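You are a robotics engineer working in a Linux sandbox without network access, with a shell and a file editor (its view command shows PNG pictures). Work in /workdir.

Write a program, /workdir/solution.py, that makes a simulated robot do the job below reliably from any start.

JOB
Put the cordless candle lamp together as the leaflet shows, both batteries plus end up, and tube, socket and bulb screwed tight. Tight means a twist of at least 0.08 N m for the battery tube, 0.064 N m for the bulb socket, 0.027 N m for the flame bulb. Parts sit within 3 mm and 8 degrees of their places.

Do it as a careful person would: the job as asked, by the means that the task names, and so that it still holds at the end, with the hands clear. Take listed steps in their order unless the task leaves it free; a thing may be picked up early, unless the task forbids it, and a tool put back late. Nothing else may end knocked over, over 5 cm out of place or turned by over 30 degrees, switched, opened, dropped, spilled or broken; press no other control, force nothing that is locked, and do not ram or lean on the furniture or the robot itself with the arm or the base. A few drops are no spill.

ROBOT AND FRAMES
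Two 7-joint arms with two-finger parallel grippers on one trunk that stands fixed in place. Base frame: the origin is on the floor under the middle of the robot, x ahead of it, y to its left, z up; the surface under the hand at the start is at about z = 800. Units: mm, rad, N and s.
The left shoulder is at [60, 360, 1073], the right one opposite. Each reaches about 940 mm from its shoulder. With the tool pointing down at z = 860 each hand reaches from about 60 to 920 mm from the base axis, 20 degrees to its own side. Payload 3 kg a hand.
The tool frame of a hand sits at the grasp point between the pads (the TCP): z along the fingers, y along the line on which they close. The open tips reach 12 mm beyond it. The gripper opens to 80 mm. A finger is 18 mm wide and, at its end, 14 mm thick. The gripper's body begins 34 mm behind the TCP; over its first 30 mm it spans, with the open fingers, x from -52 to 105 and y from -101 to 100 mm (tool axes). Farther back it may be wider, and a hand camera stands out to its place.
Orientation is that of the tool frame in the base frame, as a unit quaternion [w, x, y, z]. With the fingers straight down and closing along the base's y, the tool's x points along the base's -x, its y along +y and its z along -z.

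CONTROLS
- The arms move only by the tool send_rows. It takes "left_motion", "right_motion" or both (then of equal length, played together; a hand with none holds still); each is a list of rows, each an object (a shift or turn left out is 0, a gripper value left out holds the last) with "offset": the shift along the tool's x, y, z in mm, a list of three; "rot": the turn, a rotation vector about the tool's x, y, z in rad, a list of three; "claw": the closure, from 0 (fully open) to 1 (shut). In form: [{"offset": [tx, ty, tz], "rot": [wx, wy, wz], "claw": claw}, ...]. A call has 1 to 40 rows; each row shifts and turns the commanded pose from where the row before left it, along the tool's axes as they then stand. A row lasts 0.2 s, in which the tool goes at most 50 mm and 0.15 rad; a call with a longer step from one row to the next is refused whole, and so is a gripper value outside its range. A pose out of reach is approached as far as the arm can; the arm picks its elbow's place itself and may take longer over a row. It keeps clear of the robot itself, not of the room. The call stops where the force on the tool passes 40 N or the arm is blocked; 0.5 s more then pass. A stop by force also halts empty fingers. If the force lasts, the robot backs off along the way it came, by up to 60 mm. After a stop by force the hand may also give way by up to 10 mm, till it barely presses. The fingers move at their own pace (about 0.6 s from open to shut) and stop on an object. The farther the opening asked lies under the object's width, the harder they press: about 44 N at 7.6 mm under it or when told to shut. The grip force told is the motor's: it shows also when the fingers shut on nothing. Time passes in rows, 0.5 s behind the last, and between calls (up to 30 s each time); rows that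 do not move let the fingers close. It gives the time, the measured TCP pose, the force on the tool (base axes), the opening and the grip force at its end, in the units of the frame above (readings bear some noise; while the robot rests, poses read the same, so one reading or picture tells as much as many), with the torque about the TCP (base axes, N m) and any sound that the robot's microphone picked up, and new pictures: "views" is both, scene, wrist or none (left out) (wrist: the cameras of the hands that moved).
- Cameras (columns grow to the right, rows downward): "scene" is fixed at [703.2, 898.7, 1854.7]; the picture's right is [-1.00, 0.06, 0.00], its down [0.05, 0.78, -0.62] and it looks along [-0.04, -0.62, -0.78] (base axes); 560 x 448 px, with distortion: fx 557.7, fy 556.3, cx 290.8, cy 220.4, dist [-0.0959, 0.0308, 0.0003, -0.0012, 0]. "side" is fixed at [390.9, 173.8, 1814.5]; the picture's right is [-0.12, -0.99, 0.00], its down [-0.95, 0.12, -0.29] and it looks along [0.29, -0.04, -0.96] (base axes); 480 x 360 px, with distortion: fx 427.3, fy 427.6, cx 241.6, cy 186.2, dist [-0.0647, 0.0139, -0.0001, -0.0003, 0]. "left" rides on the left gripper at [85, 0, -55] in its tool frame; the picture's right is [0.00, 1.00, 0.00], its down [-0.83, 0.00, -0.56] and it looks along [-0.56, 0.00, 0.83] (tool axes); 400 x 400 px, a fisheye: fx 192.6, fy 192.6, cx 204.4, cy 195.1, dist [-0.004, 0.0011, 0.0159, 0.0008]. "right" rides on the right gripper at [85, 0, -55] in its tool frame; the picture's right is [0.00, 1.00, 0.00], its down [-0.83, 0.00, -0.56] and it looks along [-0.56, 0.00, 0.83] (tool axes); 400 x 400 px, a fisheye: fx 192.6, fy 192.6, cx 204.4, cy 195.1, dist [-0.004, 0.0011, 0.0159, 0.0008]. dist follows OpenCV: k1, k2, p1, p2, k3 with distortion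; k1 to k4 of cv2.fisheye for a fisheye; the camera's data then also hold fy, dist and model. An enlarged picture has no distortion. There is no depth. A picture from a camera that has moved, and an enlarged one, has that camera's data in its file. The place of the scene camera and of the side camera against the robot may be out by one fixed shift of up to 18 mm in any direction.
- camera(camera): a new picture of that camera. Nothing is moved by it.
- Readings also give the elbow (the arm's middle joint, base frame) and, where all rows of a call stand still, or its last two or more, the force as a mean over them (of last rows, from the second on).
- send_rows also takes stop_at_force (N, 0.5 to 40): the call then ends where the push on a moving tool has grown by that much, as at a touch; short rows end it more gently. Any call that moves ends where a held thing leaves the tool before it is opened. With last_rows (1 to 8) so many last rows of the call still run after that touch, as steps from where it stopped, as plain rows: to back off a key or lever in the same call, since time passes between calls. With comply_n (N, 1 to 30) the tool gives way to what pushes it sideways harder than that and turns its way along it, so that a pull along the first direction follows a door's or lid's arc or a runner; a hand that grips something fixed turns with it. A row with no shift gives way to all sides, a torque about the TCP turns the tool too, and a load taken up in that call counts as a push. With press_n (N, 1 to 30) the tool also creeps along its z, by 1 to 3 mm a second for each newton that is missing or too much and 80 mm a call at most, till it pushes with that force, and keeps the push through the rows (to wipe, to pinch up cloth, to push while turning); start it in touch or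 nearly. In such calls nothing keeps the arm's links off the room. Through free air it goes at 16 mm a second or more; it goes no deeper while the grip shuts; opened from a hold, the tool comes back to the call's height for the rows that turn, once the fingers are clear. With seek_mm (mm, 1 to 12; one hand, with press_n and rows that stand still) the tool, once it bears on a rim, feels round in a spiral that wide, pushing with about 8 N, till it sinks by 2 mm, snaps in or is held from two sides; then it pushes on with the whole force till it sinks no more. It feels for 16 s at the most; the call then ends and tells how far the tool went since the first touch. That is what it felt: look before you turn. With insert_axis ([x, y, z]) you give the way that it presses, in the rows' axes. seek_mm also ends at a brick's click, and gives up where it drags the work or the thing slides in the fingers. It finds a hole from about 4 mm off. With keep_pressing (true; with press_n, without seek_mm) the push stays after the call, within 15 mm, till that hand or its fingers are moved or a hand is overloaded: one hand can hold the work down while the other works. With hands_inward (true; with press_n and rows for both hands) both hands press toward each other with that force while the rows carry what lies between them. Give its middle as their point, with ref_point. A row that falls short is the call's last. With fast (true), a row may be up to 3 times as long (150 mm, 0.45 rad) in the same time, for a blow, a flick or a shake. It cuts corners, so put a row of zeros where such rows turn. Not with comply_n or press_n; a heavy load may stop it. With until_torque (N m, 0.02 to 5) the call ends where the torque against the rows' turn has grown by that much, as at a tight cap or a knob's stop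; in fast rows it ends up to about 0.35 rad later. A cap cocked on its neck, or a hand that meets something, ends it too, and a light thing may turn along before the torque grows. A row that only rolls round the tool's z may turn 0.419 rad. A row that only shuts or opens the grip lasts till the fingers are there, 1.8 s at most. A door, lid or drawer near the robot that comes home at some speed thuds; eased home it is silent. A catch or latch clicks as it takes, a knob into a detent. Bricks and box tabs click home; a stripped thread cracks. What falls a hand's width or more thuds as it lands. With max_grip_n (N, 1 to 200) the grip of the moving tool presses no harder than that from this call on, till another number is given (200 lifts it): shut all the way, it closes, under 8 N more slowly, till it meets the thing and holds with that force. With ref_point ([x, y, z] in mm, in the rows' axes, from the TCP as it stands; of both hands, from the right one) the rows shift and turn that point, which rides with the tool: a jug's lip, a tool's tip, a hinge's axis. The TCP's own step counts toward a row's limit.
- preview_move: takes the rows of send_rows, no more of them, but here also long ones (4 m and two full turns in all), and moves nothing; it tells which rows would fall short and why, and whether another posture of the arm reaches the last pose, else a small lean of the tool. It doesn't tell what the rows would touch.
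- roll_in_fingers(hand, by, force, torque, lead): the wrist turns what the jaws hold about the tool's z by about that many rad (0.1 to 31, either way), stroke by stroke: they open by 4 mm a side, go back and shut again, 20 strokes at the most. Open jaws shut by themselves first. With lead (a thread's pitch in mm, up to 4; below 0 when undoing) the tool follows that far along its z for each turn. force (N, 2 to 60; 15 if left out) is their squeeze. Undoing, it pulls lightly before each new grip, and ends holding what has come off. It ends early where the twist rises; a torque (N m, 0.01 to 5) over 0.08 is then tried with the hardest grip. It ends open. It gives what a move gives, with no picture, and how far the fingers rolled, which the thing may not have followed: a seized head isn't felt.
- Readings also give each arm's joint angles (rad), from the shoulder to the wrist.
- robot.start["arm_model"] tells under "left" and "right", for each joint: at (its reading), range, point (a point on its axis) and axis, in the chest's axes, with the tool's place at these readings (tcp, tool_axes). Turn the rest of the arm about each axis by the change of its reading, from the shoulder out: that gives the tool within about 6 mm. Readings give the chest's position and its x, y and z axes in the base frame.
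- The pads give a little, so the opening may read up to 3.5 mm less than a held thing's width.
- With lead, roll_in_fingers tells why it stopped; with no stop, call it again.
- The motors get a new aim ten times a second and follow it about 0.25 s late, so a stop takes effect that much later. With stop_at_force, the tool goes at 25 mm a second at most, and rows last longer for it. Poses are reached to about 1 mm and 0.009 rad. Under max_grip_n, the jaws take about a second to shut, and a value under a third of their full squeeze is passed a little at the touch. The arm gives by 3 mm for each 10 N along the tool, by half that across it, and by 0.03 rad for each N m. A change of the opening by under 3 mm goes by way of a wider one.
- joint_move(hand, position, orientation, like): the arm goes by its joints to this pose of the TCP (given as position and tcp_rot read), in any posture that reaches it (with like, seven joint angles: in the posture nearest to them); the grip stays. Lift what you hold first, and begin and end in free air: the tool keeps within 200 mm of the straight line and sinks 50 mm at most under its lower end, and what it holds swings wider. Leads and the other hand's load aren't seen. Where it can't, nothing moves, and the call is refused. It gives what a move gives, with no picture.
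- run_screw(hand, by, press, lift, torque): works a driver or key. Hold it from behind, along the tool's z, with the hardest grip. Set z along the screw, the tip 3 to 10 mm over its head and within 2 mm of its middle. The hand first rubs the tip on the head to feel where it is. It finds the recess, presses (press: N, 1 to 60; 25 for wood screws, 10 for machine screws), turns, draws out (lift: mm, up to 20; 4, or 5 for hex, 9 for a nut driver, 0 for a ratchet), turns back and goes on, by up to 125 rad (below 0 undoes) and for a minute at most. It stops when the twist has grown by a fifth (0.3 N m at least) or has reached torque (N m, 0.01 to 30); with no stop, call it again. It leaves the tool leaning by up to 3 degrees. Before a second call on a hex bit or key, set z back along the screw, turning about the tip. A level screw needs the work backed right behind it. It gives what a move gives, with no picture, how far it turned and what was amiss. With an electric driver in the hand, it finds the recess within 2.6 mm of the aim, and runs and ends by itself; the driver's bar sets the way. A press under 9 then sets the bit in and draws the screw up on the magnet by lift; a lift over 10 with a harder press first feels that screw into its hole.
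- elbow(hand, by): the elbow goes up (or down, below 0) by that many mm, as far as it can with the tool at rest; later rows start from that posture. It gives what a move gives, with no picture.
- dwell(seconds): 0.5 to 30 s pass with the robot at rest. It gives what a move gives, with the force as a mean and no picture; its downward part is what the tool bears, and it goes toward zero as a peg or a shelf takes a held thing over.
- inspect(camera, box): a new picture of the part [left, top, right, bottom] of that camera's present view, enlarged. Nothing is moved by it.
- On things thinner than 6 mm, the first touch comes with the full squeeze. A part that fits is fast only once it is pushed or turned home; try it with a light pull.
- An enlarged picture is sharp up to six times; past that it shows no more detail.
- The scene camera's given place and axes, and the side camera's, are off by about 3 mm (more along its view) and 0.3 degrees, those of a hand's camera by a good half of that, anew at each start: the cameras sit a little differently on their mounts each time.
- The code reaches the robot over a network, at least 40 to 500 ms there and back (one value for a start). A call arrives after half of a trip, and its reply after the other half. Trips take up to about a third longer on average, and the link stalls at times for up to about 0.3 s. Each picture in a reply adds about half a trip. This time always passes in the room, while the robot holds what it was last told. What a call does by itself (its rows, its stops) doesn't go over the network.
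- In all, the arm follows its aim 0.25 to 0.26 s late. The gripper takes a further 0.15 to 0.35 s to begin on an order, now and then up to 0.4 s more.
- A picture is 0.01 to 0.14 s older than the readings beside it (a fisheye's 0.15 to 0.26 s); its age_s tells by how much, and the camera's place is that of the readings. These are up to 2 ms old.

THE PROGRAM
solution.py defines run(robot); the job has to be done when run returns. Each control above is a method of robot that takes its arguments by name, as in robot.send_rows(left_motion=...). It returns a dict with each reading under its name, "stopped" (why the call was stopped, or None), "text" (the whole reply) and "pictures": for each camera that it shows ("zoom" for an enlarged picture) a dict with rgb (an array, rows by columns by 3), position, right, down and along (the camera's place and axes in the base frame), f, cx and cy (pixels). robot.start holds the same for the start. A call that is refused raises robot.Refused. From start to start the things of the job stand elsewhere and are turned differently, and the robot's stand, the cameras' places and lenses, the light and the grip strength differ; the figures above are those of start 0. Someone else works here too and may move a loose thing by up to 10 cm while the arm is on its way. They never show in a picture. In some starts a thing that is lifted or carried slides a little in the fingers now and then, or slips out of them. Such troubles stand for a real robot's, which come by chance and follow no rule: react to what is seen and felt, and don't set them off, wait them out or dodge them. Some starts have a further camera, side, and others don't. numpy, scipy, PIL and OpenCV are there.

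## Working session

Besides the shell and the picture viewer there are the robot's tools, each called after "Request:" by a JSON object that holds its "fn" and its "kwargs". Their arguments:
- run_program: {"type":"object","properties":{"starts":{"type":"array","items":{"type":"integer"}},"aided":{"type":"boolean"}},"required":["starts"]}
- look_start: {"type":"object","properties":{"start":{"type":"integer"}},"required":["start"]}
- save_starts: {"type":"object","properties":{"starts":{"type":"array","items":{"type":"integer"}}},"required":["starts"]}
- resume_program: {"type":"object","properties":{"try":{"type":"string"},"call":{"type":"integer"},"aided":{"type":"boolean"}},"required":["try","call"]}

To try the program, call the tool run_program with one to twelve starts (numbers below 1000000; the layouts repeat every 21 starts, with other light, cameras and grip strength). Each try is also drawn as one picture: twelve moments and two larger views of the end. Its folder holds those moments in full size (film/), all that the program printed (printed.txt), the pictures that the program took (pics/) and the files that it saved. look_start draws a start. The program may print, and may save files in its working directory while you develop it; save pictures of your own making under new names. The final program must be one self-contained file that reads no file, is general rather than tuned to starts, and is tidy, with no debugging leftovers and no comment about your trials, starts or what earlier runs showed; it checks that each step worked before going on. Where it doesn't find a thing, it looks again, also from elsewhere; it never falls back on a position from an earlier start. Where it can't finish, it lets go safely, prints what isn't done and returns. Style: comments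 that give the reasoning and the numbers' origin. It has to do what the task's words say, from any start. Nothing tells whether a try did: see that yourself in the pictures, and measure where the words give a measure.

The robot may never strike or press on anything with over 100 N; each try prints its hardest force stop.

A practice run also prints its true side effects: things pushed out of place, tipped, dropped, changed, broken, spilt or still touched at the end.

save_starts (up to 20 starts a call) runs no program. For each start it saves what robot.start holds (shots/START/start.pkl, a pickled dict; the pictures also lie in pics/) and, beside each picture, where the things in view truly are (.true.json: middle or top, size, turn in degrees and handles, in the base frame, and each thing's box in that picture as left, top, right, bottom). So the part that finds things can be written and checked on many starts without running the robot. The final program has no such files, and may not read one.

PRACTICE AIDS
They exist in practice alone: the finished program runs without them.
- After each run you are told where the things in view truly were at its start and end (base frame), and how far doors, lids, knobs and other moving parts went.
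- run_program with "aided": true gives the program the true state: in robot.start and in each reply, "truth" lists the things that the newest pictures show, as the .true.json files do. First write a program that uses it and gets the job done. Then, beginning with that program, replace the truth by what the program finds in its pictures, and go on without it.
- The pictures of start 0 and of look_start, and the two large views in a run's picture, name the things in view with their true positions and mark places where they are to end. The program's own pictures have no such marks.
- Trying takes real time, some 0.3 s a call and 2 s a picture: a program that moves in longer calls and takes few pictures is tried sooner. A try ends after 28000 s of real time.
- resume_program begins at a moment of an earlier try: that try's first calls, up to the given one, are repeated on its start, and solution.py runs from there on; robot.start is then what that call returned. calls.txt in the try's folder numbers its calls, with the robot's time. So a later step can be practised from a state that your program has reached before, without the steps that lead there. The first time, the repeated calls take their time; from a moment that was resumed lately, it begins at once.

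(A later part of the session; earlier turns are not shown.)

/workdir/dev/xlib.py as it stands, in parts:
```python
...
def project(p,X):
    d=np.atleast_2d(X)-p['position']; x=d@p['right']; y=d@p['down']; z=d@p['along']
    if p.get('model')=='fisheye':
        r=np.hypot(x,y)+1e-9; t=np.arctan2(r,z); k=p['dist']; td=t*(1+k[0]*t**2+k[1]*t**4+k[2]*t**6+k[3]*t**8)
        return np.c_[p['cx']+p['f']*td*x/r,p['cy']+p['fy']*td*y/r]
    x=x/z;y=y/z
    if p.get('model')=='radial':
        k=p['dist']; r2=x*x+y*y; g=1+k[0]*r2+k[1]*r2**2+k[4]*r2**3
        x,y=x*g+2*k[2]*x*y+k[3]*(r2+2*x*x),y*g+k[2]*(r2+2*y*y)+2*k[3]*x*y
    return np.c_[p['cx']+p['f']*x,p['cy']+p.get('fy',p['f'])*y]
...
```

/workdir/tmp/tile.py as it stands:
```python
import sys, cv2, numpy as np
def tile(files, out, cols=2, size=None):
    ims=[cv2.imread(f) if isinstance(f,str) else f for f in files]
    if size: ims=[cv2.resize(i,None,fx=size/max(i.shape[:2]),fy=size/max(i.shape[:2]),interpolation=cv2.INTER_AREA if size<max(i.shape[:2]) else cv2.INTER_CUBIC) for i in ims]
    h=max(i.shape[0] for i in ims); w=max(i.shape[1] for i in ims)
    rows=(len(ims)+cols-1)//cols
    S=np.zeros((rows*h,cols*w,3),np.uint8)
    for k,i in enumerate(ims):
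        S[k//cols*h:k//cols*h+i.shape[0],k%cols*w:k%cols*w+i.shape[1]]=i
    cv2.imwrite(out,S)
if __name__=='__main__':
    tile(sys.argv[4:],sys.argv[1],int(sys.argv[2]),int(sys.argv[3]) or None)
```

View /workdir/tmp/a.png

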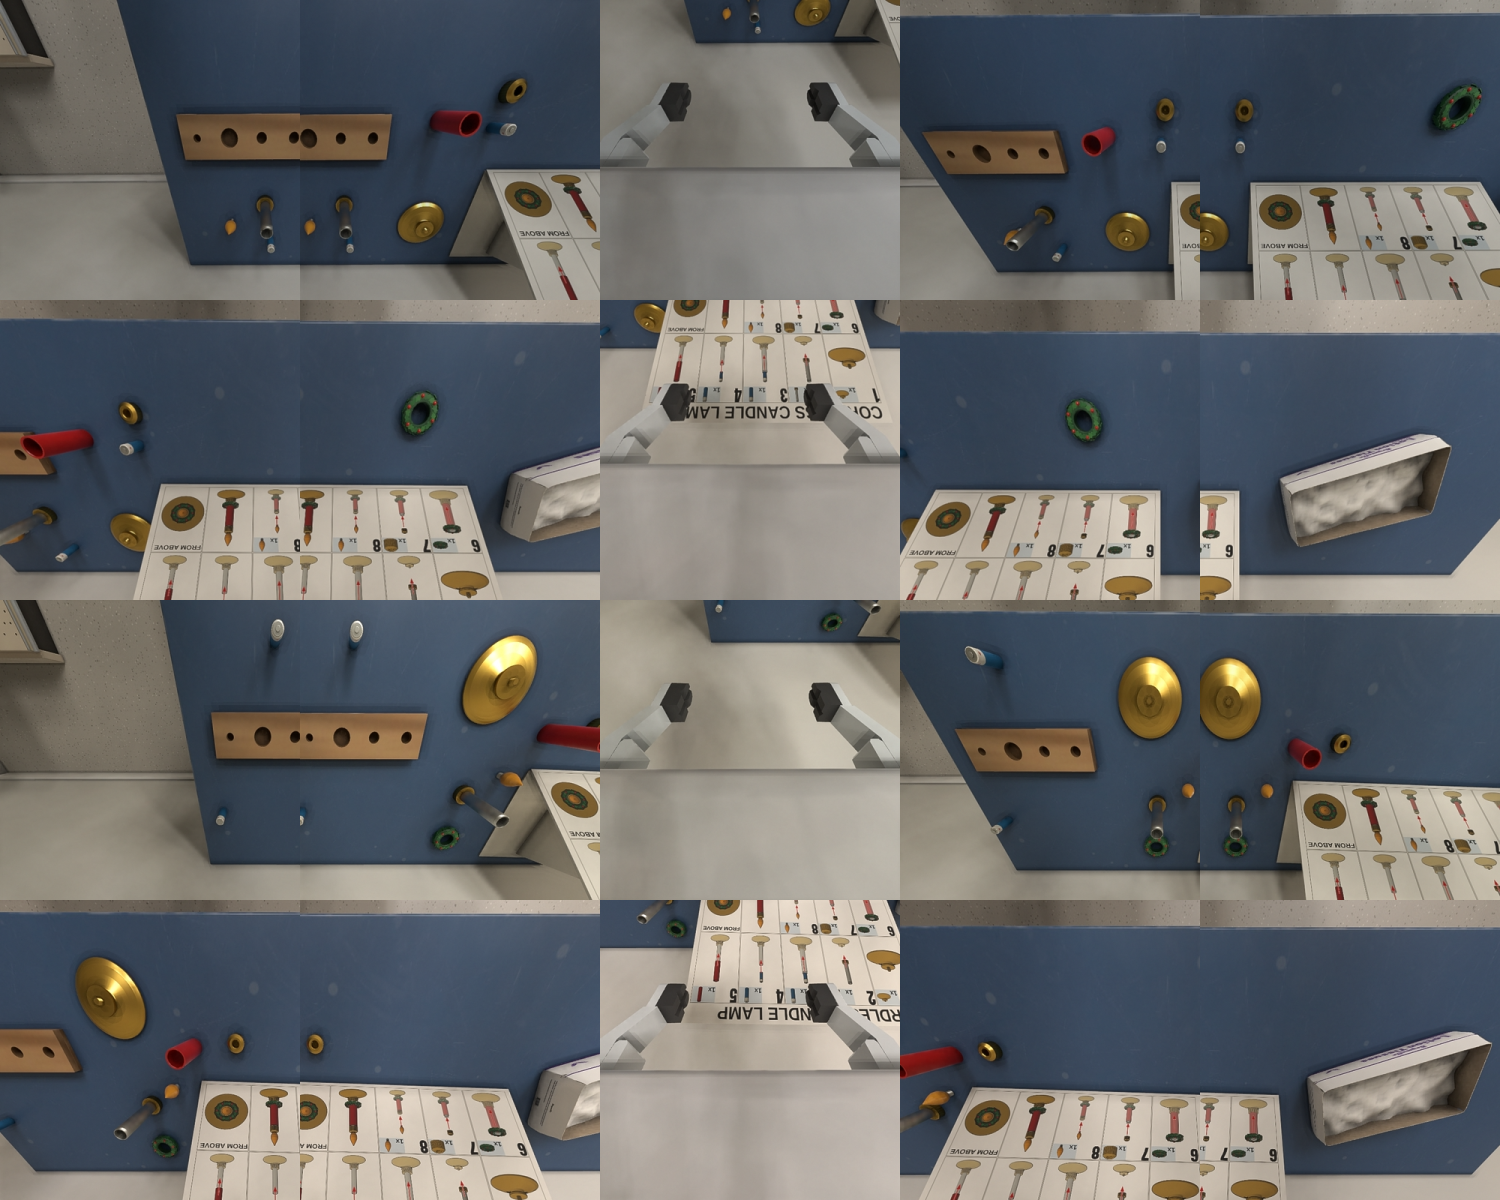

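```bash
cd /workdir; cat > dev/cal.py <<'E'
import pickle,sys,cv2,numpy as np,glob
from scipy.optimize import least_squares
from scipy.ndimage import map_coordinates, gaussian_filter
from scipy.spatial.transform import Rotation as Rot
np.set_printoptions(precision=2,suppress=True,linewidth=200)
MOUNT=np.array([85,0,-55.]); a=np.arctan2(.5625,.8268)
CA=np.array([[0,1,0],[-np.cos(a),0,-np.sin(a)],[-np.sin(a),0,np.cos(a)]])
def edges(g,w,sides):
    xf,zt,zb,t1,t2,xb,yi=g; y=w/2; S=[]
    for s in sides:
        S+=[((xf,s*(y+t1),zb+1.5),(xf,s*(y+t1),zt-4)),((xf,s*(y+1.5),zt),(xf,s*(y+t1-1.5),zt)),((7,s*(y+t2),zb),(-7,s*(y+t2),zb)),((xb,s*(y+1.5),zb),(xb,s*(y+t2-1.5),zb))]
        if w>10: S+=[((xb,s*(y+yi),zb+1),(xb,s*(y+yi),zb+5))]
    S=np.array(S); k=np.linspace(0,1,8)[None,:,None]
    P=S[:,:1]+k*(S[:,1:]-S[:,:1]); T=np.repeat((S[:,1]-S[:,0])[:,None],8,1)
    return P.reshape(-1,3),(T/np.linalg.norm(T,axis=2,keepdims=True)).reshape(-1,3)
def proj(p,X,c):
    q=Rot.from_rotvec(c[3:6]).apply(X-MOUNT-c[:3])@CA.T
    return np.stack([p['cx']+p['f']*q[...,0]/q[...,2],p['cy']+p['f']*q[...,1]/q[...,2]],-1)
def normals(p,X,T,c):
    u=proj(p,X,c); t=proj(p,X+T*.1,c)-u; t/=np.linalg.norm(t,axis=1,keepdims=True); return u,np.c_[-t[:,1],t[:,0]]
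g0=np.array([9,11.5,-6,9.5,8.,-9,0]); cams=[]
for s in range(21,33):
    D=pickle.load(open(f'runs/013_start{s}/data.pkl','rb'))
    for ids in((3,4,8),(12,13,14)):
        V=[(D[ids[0]]['pic'],80,[-1]),(D[ids[1]]['pic'],80,[1]),(D[ids[2]]['pic'],0,[-1,1])]
        G=[]
        for p,w,sd in V:
            im=np.sqrt(p['rgb'].astype(float).mean(2)); G.append(im)
        gr=np.arange(-6,6.1,.5); best=None
        sh=np.stack(np.meshgrid(gr,gr,gr,indexing='ij'),-1).reshape(-1,3); sc=0
        for (p,w,sd),im in zip(V,G):
            X,T=edges(g0,w,sd); u,n=normals(p,X,T,np.zeros(6))
            gx=gaussian_filter(im,3,order=(0,1)); gy=gaussian_filter(im,3,order=(1,0))
            U=proj(p,(X[None]-sh[:,None]).reshape(-1,3),np.zeros(6)).reshape(len(sh),-1,2)
            ii=np.clip(U.round().astype(int),0,399)
            sc=sc+np.abs(gx[ii[...,1],ii[...,0]]*n[:,0]+gy[ii[...,1],ii[...,0]]*n[:,1]).sum(1)
        cams.append(dict(V=V,G=G,c=np.r_[sh[sc.argmax()],0,0,0],s=s))
g=g0.copy()
for it in range(3):
    for C in cams:
        C['obs']=[]
        for (p,w,sd),im in zip(C['V'],C['G']):
            X,T=edges(g,w,sd); u,n=normals(p,X,T,C['c']); r=np.arange(-7,7.01,.1)/(1 if it==0 else 2)
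            pts=u[:,None]+r[None,:,None]*n[:,None]
            gx=gaussian_filter(im,1.2,order=(0,1)); gy=gaussian_filter(im,1.2,order=(1,0))
            e=np.abs(map_coordinates(gx,[pts[...,1],pts[...,0]],order=3)*n[:,:1]+map_coordinates(gy,[pts[...,1],pts[...,0]],order=3)*n[:,1:])
            C['obs'].append((pts[np.arange(len(u)),e.argmax(1)],n))
    def res(x):
        gg=x[:7]; out=[[(gg[0]+gg[5])*100]]
        for k,C in enumerate(cams):
            c=x[7+6*k:13+6*k]; out+=[c[:3]/1.7,c[3:]/0.003]
            for (p,w,sd),(o,n) in zip(C['V'],C['obs']):
                d=((proj(p,edges(gg,w,sd)[0],c)-o)*n).sum(1)/0.7; out.append(np.sign(d)*np.sqrt(2*np.log1p(d*d)))
        return np.concatenate(out)
    x=least_squares(res,np.r_[g,np.concatenate([C['c'] for C in cams])],x_scale=np.r_[[1]*7,[1,1,1,.01,.01,.01]*len(cams)],max_nfev=15).x
    g=x[:7]
    for k,C in enumerate(cams): C['c']=x[7+6*k:13+6*k]
    print(g,np.std(res(x)))
cc=np.array([C['c'] for C in cams]); cc[:,3:]*=1000; print(cc[:12]); print(cc.mean(0),cc.std(0))
R=[]
for C in cams:
    R.append(np.concatenate([((proj(p,edges(g,w,sd)[0],C['c'])-o)*n).sum(1).reshape(-1,8).mean(1) for (p,w,sd),(o,n) in zip(C['V'],C['obs'])]))
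print(np.median(R,0),np.std(R,0))
pickle.dump({(C['s'],k%2):C['c'] for k,C in enumerate(cams)},open('tmp/cams.pkl','wb'))
E
time python dev/cal.py
```

```text
[ 7.99 10.9  -6.91  8.83  7.1  -7.99 -1.08] 1.7335598530085994
[ 7.97 10.26 -7.3   8.46  6.8  -7.97 -1.33] 1.3540003222766772
[ 8.11  9.82 -7.39  8.17  6.72 -8.11 -1.4 ] 1.2505391347155275
[[-3.3   0.16  0.18  1.64  2.03  0.74]
 [-0.3   2.12 -0.31 -8.08  1.37 -9.1 ]
 [-3.31  0.57 -1.27  1.83  1.06 -2.54]
 [ 1.18  0.23 -0.84 -4.82 -4.75 -4.36]
 [-2.95  1.5  -0.46 -2.37  2.95 -0.58]
 [-1.3   0.68 -2.01 -2.45 -1.83  3.13]
 [ 1.15 -1.49 -2.43 -1.22 -1.44 -2.93]
 [-1.64  1.05  0.16  3.99  0.72  7.91]
 [-2.9   2.12  1.33 -0.49  0.19  1.43]
 [-2.85  0.4   0.83 -0.02  0.81  2.68]
 [-1.03  0.73  0.93  1.96  0.69  0.71]
 [-3.85 -0.63  2.09 -0.52 -0.75  0.84]]
[-1.71  0.22 -0.   -0.43 -0.1  -0.27] [1.64 0.92 1.58 2.42 2.18 3.01]
[-0.02 -0.07 -0.04  0.07  0.07 -0.06  0.08  0.02 -0.03  0.12 -0.04 -0.08 -0.02 -0.05 -0.18 -0.11 -0.02  0.06] [0.37 0.74 0.99 0.74 1.02 1.45 0.78 1.6  0.44 1.3  1.51 0.99 0.44 0.62 0.8  0.71 0.36 0.6 ]
real	2m12.120s
user	2m29.936s
sys	0m0.659s
```

```bash
cd /workdir; cat > tmp/v2.py <<'E'
import pickle,numpy as np
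np.set_printoptions(precision=2,suppress=True,linewidth=200)
MOUNT=np.array([85,0,-55.]); a=np.arctan2(.5625,.8268)
CA=np.array([[0,1,0],[-np.cos(a),0,-np.sin(a)],[-np.sin(a),0,np.cos(a)]])
D=pickle.load(open('runs/013_start21/data.pkl','rb'))
def ray(p,u):
    u=(np.array(u)+.5)/2-.5; d=np.array([(u[0]-p['cx'])/p['f'],(u[1]-p['cy'])/p['f'],1])@CA; return d/np.linalg.norm(d)
for n,a_,b_ in(('top outer',(383,135),(248,187)),('top inner',(509,138),(388,188)),('front bottom outer',(288,301),(229,418)),('front bottom inner',(417,300),(390,418)),('backface front',(302,304),(253,421)),('rear outer',(373,431),(268,598)),('rear inner',(476,428),(389,597)),('white top',(325,135),(170,185)),('white bottom',(217,302),(133,421))):
    r1=ray(D[3]['pic'],a_); r2=ray(D[8]['pic'],b_)
    t,res,_,_=np.linalg.lstsq(np.c_[r1,-r2],[0,-40,0],rcond=None)
    print(n,MOUNT+r2*t[1],np.sqrt(res))
print(D[3]['pic']['cx'],D[3]['pic']['cy'],D[8]['pic']['cx'],D[8]['pic']['cy'])
E
python tmp/v2.py
```

```text
top outer [10.48 -8.6   8.66] [0.07]
top inner [ 6.38 -0.39 12.08] [0.26]
front bottom outer [11.45 -8.33 -6.94] [0.02]
front bottom inner [ 9.77 -0.22 -5.84] [0.04]
backface front [11.72 -7.08 -7.29] [0.08]
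rear outer [-5.01 -7.07 -7.3 ] [0.04]
rear inner [-7.73 -0.31 -5.8 ] [0.12]
white top [ 10.81 -13.14   8.52] [0.18]
white bottom [ 11.59 -13.12  -7.2 ] [0.05]
489.4 -91.5 196.9 -126.4
```

```bash
cd /workdir; python - <<'E'
s=open('dev/cal.py').read()
s=s.replace("g0=np.array([9,11.5,-6,9.5,8.,-9,0])","g0=np.array([8.75,11.5,-5.8,9.5,8.2,-8.75,0])")
s=s.replace(",(D[ids[2]]['pic'],0,[-1,1])]","]")
s=s.replace("out=[[(gg[0]+gg[5])*100]]","out=[[(gg[0]+gg[5])*100,gg[6]*100]]")
s=s.replace("out+=[c[:3]/1.7,c[3:]/0.003]","out+=[c[:3]/1.7,c[3:]/0.0002]")
s=s.replace("out.append(np.sign(d)*np.sqrt(2*np.log1p(d*d)))","out.append(d)").replace("max_nfev=15","max_nfev=12,loss='soft_l1',f_scale=2").replace("range(3):","range(2):")
open('dev/cal.py','w').write(s)
E
time python dev/cal.py
```

```text
[ 8.72 10.27 -5.6   9.51  8.44 -8.77  0.01] 3.004747824968107
[ 8.31  9.97 -5.95 10.07  8.43 -8.31 -0.  ] 0.7230658051515525
[[-0.35  0.34 -0.29  0.2   0.   -0.1 ]
 [ 1.02  1.1  -1.27 -0.03 -0.01  0.03]
 [-0.34  0.45 -1.71  0.44  0.   -0.17]
 [ 2.58 -0.32 -1.11  0.13 -0.01 -0.06]
 [-0.03  1.34 -1.02 -0.31  0.01  0.17]
 [ 1.93  0.9  -2.22 -1.24 -0.01  0.3 ]
 [-2.37 -1.24  1.    0.1   0.01 -0.07]
 [ 0.71  1.91 -1.73  0.33 -0.   -0.14]
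 [ 0.19  2.31  1.07 -0.22  0.    0.13]
 [ 0.16  0.68  0.5  -0.27 -0.    0.16]
 [ 2.11  0.96  0.6   0.32 -0.   -0.16]
 [-0.76 -0.61  1.93 -0.17 -0.01  0.09]]
[ 0.43  0.26 -0.05 -0.   -0.   -0.01] [1.37 0.91 1.43 0.33 0.   0.12]
[-0.15 -0.03 -0.07 -0.01  0.11 -0.14  0.01 -0.08  0.04  0.18] [0.18 0.22 0.24 0.35 0.24 0.18 0.21 0.2  0.4  0.5 ]
real	0m32.990s
user	0m39.562s
sys	0m0.730s
```

```bash
cd /workdir; cat > tmp/v2.py <<'E'
import pickle,sys,cv2,numpy as np
sys.path.insert(0,'tmp');sys.path.insert(0,'dev')
from tile import tile
from xlib import *
ims=[]
def ortho(f,c,half,z0,z1,res):
    p=pickle.load(open(f,'rb')); c=np.array(c,float); v=c-np.array(p['position'])[:2]; v/=np.linalg.norm(v); u=np.array([v[1],-v[0],0])
    a=np.arange(-half,half,res); z=np.arange(z1,z0,-res); A,Z=np.meshgrid(a,z)
    X=np.r_[c,0]+np.outer(A.ravel(),u)+np.outer(Z.ravel(),[0,0,1])
    uv=project(p,X).reshape(*A.shape,2).astype(np.float32)
    im=cv2.remap(p['rgb'][:,:,::-1].copy(),uv[...,0],uv[...,1],cv2.INTER_CUBIC); im=(255*(im/255)**.7).astype(np.uint8)
    for v in range(-int(half)//5*5,int(half),5):
        k=int((v+half)/res); im[::4,max(k,0)]=(0,255,0)
        if v%10==0: cv2.putText(im,str(v),(k+2,12),0,.4,(0,0,255))
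    for v in range(z0,z1,5):
        k=min(int((z1-v)/res),len(z)-1); im[k,::4]=(0,255,0); cv2.putText(im,str(v),(2,k-2),0,.4,(0,0,255))
    ims.append(im); print(p['position'])
import json
t={x['name']:x['centre'] for x in json.load(open('shots/5/pics/000_scene.true.json'))} if False else None
ortho('runs/004_start5/s0.pkl',(729,-28),52,795,875,.14)
ortho('runs/011_start5/bu3.pkl',(729,-28),22,950,1035,.14)
ortho('runs/011_start5/bu4.pkl',(729,-28),22,935,1020,.14)
cv2.imwrite('tmp/a.png',np.hstack([cv2.copyMakeBorder(i,0,620-len(i),0,0,0) for i in ims]))
E
grep -m2 -i "foot" runs/004_start5/printed.txt | cut -c1-300;  grep -i "foot" runs/011_start5/printed.txt | tail -1 | cut -c1-300
```

```text
     TRUE {'name': 'battery tube', 'centre': [577.0, 98.0, 991.0], 'yaw': -166.0, 'tilt': 0, 'foot_top_z': [930.0, 1051.0]}
     TRUE {'name': 'weighted lamp foot', 'centre': [694.0, -80.0, 820.0], 'yaw': 140.0, 'tilt': 0, 'foot_top_z': [800.0, 840.0]}
     TRUE {'name': 'flame bulb', 'centre': [693.0, -81.0, 985.0], 'yaw': 119.0, 'tilt': 1, 'foot_top_z': [955.0, 1014.0]}
```

```bash
cd /workdir; sed -i 's/(729,-28)/(694,-80)/g' tmp/v2.py; python tmp/v2.py
```

```text
[463.4 245.1 888.2]
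[538.1 167.4 947.5]
[538.  167.4 947.5]
```

View /workdir/tmp/a.png

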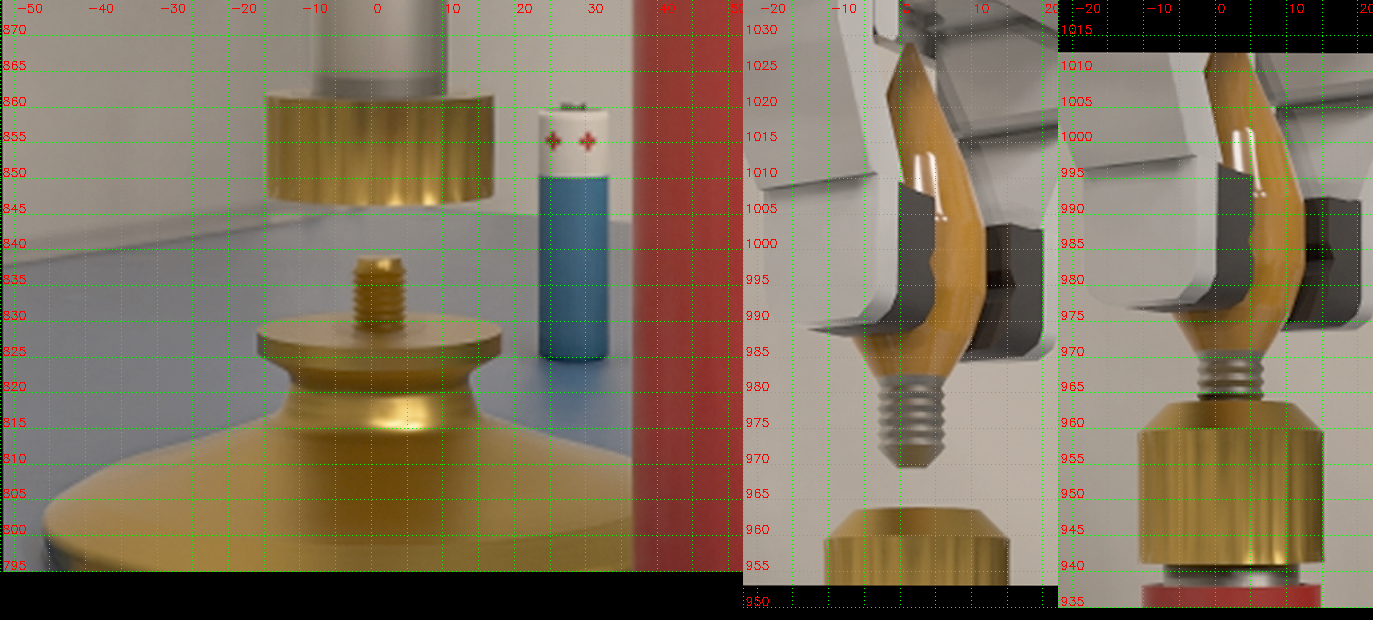

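```bash
cd /workdir; cat > tmp/col.py <<'E'
import pickle,sys,cv2,numpy as np,glob
sys.path.insert(0,'dev')
from xlib import project
np.set_printoptions(precision=2,suppress=True,linewidth=200)
S={}
circ=lambda r,h,n=8:[(r*np.cos(a),r*np.sin(a),h) for a in np.arange(n)*2*np.pi/n]
T={'weighted lamp foot':{'foot':circ(36,9)+circ(25,13)+circ(10,30)},'battery':{'cyan':[(0,0,h) for h in(5,10,15,20)],'cap':[(0,0,44),(0,0,48)]},'candle sleeve':{'red':[(0,0,h) for h in range(5,96,10)]},'holly ring':{'green':circ(20,13,12)},'battery tube':{'steel':[(0,0,h) for h in range(30,100,10)],'collar':circ(13,14)},'bulb socket':{'socket':circ(9,21)},'flame bulb':{'orange':[(0,0,h) for h in(25,30,35,40,45)]},'drilled parts block':{'wood':[(x,y,20) for x in(-22,22) for y in range(-90,91,30)]}}
tabs=[]
for f in sorted(glob.glob('runs/01[35]_start*/data.pkl')):
    D=pickle.load(open(f,'rb')); row=[]
    for d in D:
        if d['tag']!='sur': continue
        p=d['pic']; im=cv2.GaussianBlur(p['rgb'].astype(np.float32),(0,0),.7)+4
        m=(im[...,2]>1.3*im[...,0])
        if m.mean()<.1: continue
        tab=np.median(im[m],0); row.append(tab.round().astype(int).tolist())
        L=np.log(im/tab); F=np.dstack([L[...,0]-L[...,1],L[...,2]-L[...,1],L.mean(2)])
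        S.setdefault('table',[]).append(F[m][::500]); S.setdefault('rest',[]).append(F[~m][::500])
        for t in d['truth'] or []:
            for k,pts in T.get(t['name'],{}).items():
                uv=project(p,np.array(pts)+[t['centre'][0],t['centre'][1],800]).round().astype(int)
                if uv.min()<3 or uv.max()>396: continue
                S.setdefault(k,[]).append(F[uv[:,1],uv[:,0]])
    if len(tabs)<5: print(f[-16:-9],row); tabs.append(1)
im=np.full((900,1500,3),255,np.uint8)
cols=dict(table=(120,60,30),rest=(200,200,200),foot=(0,200,220),cyan=(255,200,0),cap=(255,0,255),red=(0,0,255),green=(0,160,0),steel=(60,60,60),collar=(0,110,110),socket=(100,255,100),orange=(0,130,255),wood=(90,90,170))
for i,k in enumerate(cols):
    v=np.concatenate(S[k]); print(k,len(v),np.percentile(v,[10,50,90],axis=0).T.tolist().__repr__()[:0],*np.percentile(v,[10,50,90],axis=0).T)
    for a in v[::max(1,len(v)//700)]:
        cv2.circle(im,(int(250+a[0]*250),int(200-a[1]*380)),1,cols[k],-1); cv2.circle(im,(int(1000+a[0]*220),int(450-a[2]*300)),1,cols[k],-1)
    cv2.putText(im,k,(10,500+25*i),0,.7,cols[k],2)
cv2.imwrite('tmp/a.png',im)
E
python tmp/col.py
```

```text
start21 [[61, 76, 94], [60, 74, 91], [57, 71, 88], [60, 73, 91], [64, 79, 98], [70, 88, 109]]
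start22 [[51, 67, 86], [53, 69, 87], [53, 69, 88], [51, 67, 85], [65, 82, 103], [71, 88, 110]]
start23 [[63, 76, 92], [61, 73, 88], [57, 67, 81], [63, 75, 91], [55, 69, 87], [61, 78, 97]]
start24 [[54, 67, 84], [55, 68, 85], [54, 67, 83], [61, 76, 95], [59, 74, 93], [69, 86, 107]]
start25 [[62, 76, 97], [67, 82, 103], [59, 73, 92], [65, 80, 100], [51, 63, 77], [59, 71, 86]]
table 22833  [-0.02  0.    0.03] [-0.02 -0.    0.02] [-0.14  0.    0.1 ]
rest 25959  [0.22 0.26 0.43] [-0.56 -0.3  -0.26] [0.   0.56 0.91]
foot 1824  [0.44 0.48 0.5 ] [-1.19 -1.13 -0.97] [-0.16  0.04  0.23]
cyan 612  [-0.67 -0.58  0.24] [-0.29  0.11  0.13] [-0.57 -0.22  0.58]
cap 290  [0.23 0.25 0.27] [-0.35 -0.33 -0.3 ] [0.33 0.49 0.73]
red 740  [1.55 1.86 2.19] [-0.35 -0.26 -0.1 ] [-1.53 -0.55 -0.28]
green 816  [-0.29 -0.2   0.51] [-0.78 -0.7  -0.53] [-0.39 -0.18  0.01]
steel 518  [0.11 0.23 0.27] [-0.32 -0.24 -0.11] [-0.31 -0.08  0.25]
collar 624  [0.16 0.42 0.48] [-1.08 -0.77 -0.15] [-0.49 -0.25 -0.01]
socket 576  [0.34 0.46 0.5 ] [-1.14 -1.01 -0.59] [-0.29  0.01  0.32]
orange 385  [0.57 0.6  0.63] [-1.33 -1.23 -1.06] [0.03 0.34 0.49]
wood 490  [0.46 0.49 0.52] [-0.63 -0.61 -0.58] [0.14 0.26 0.43]
```

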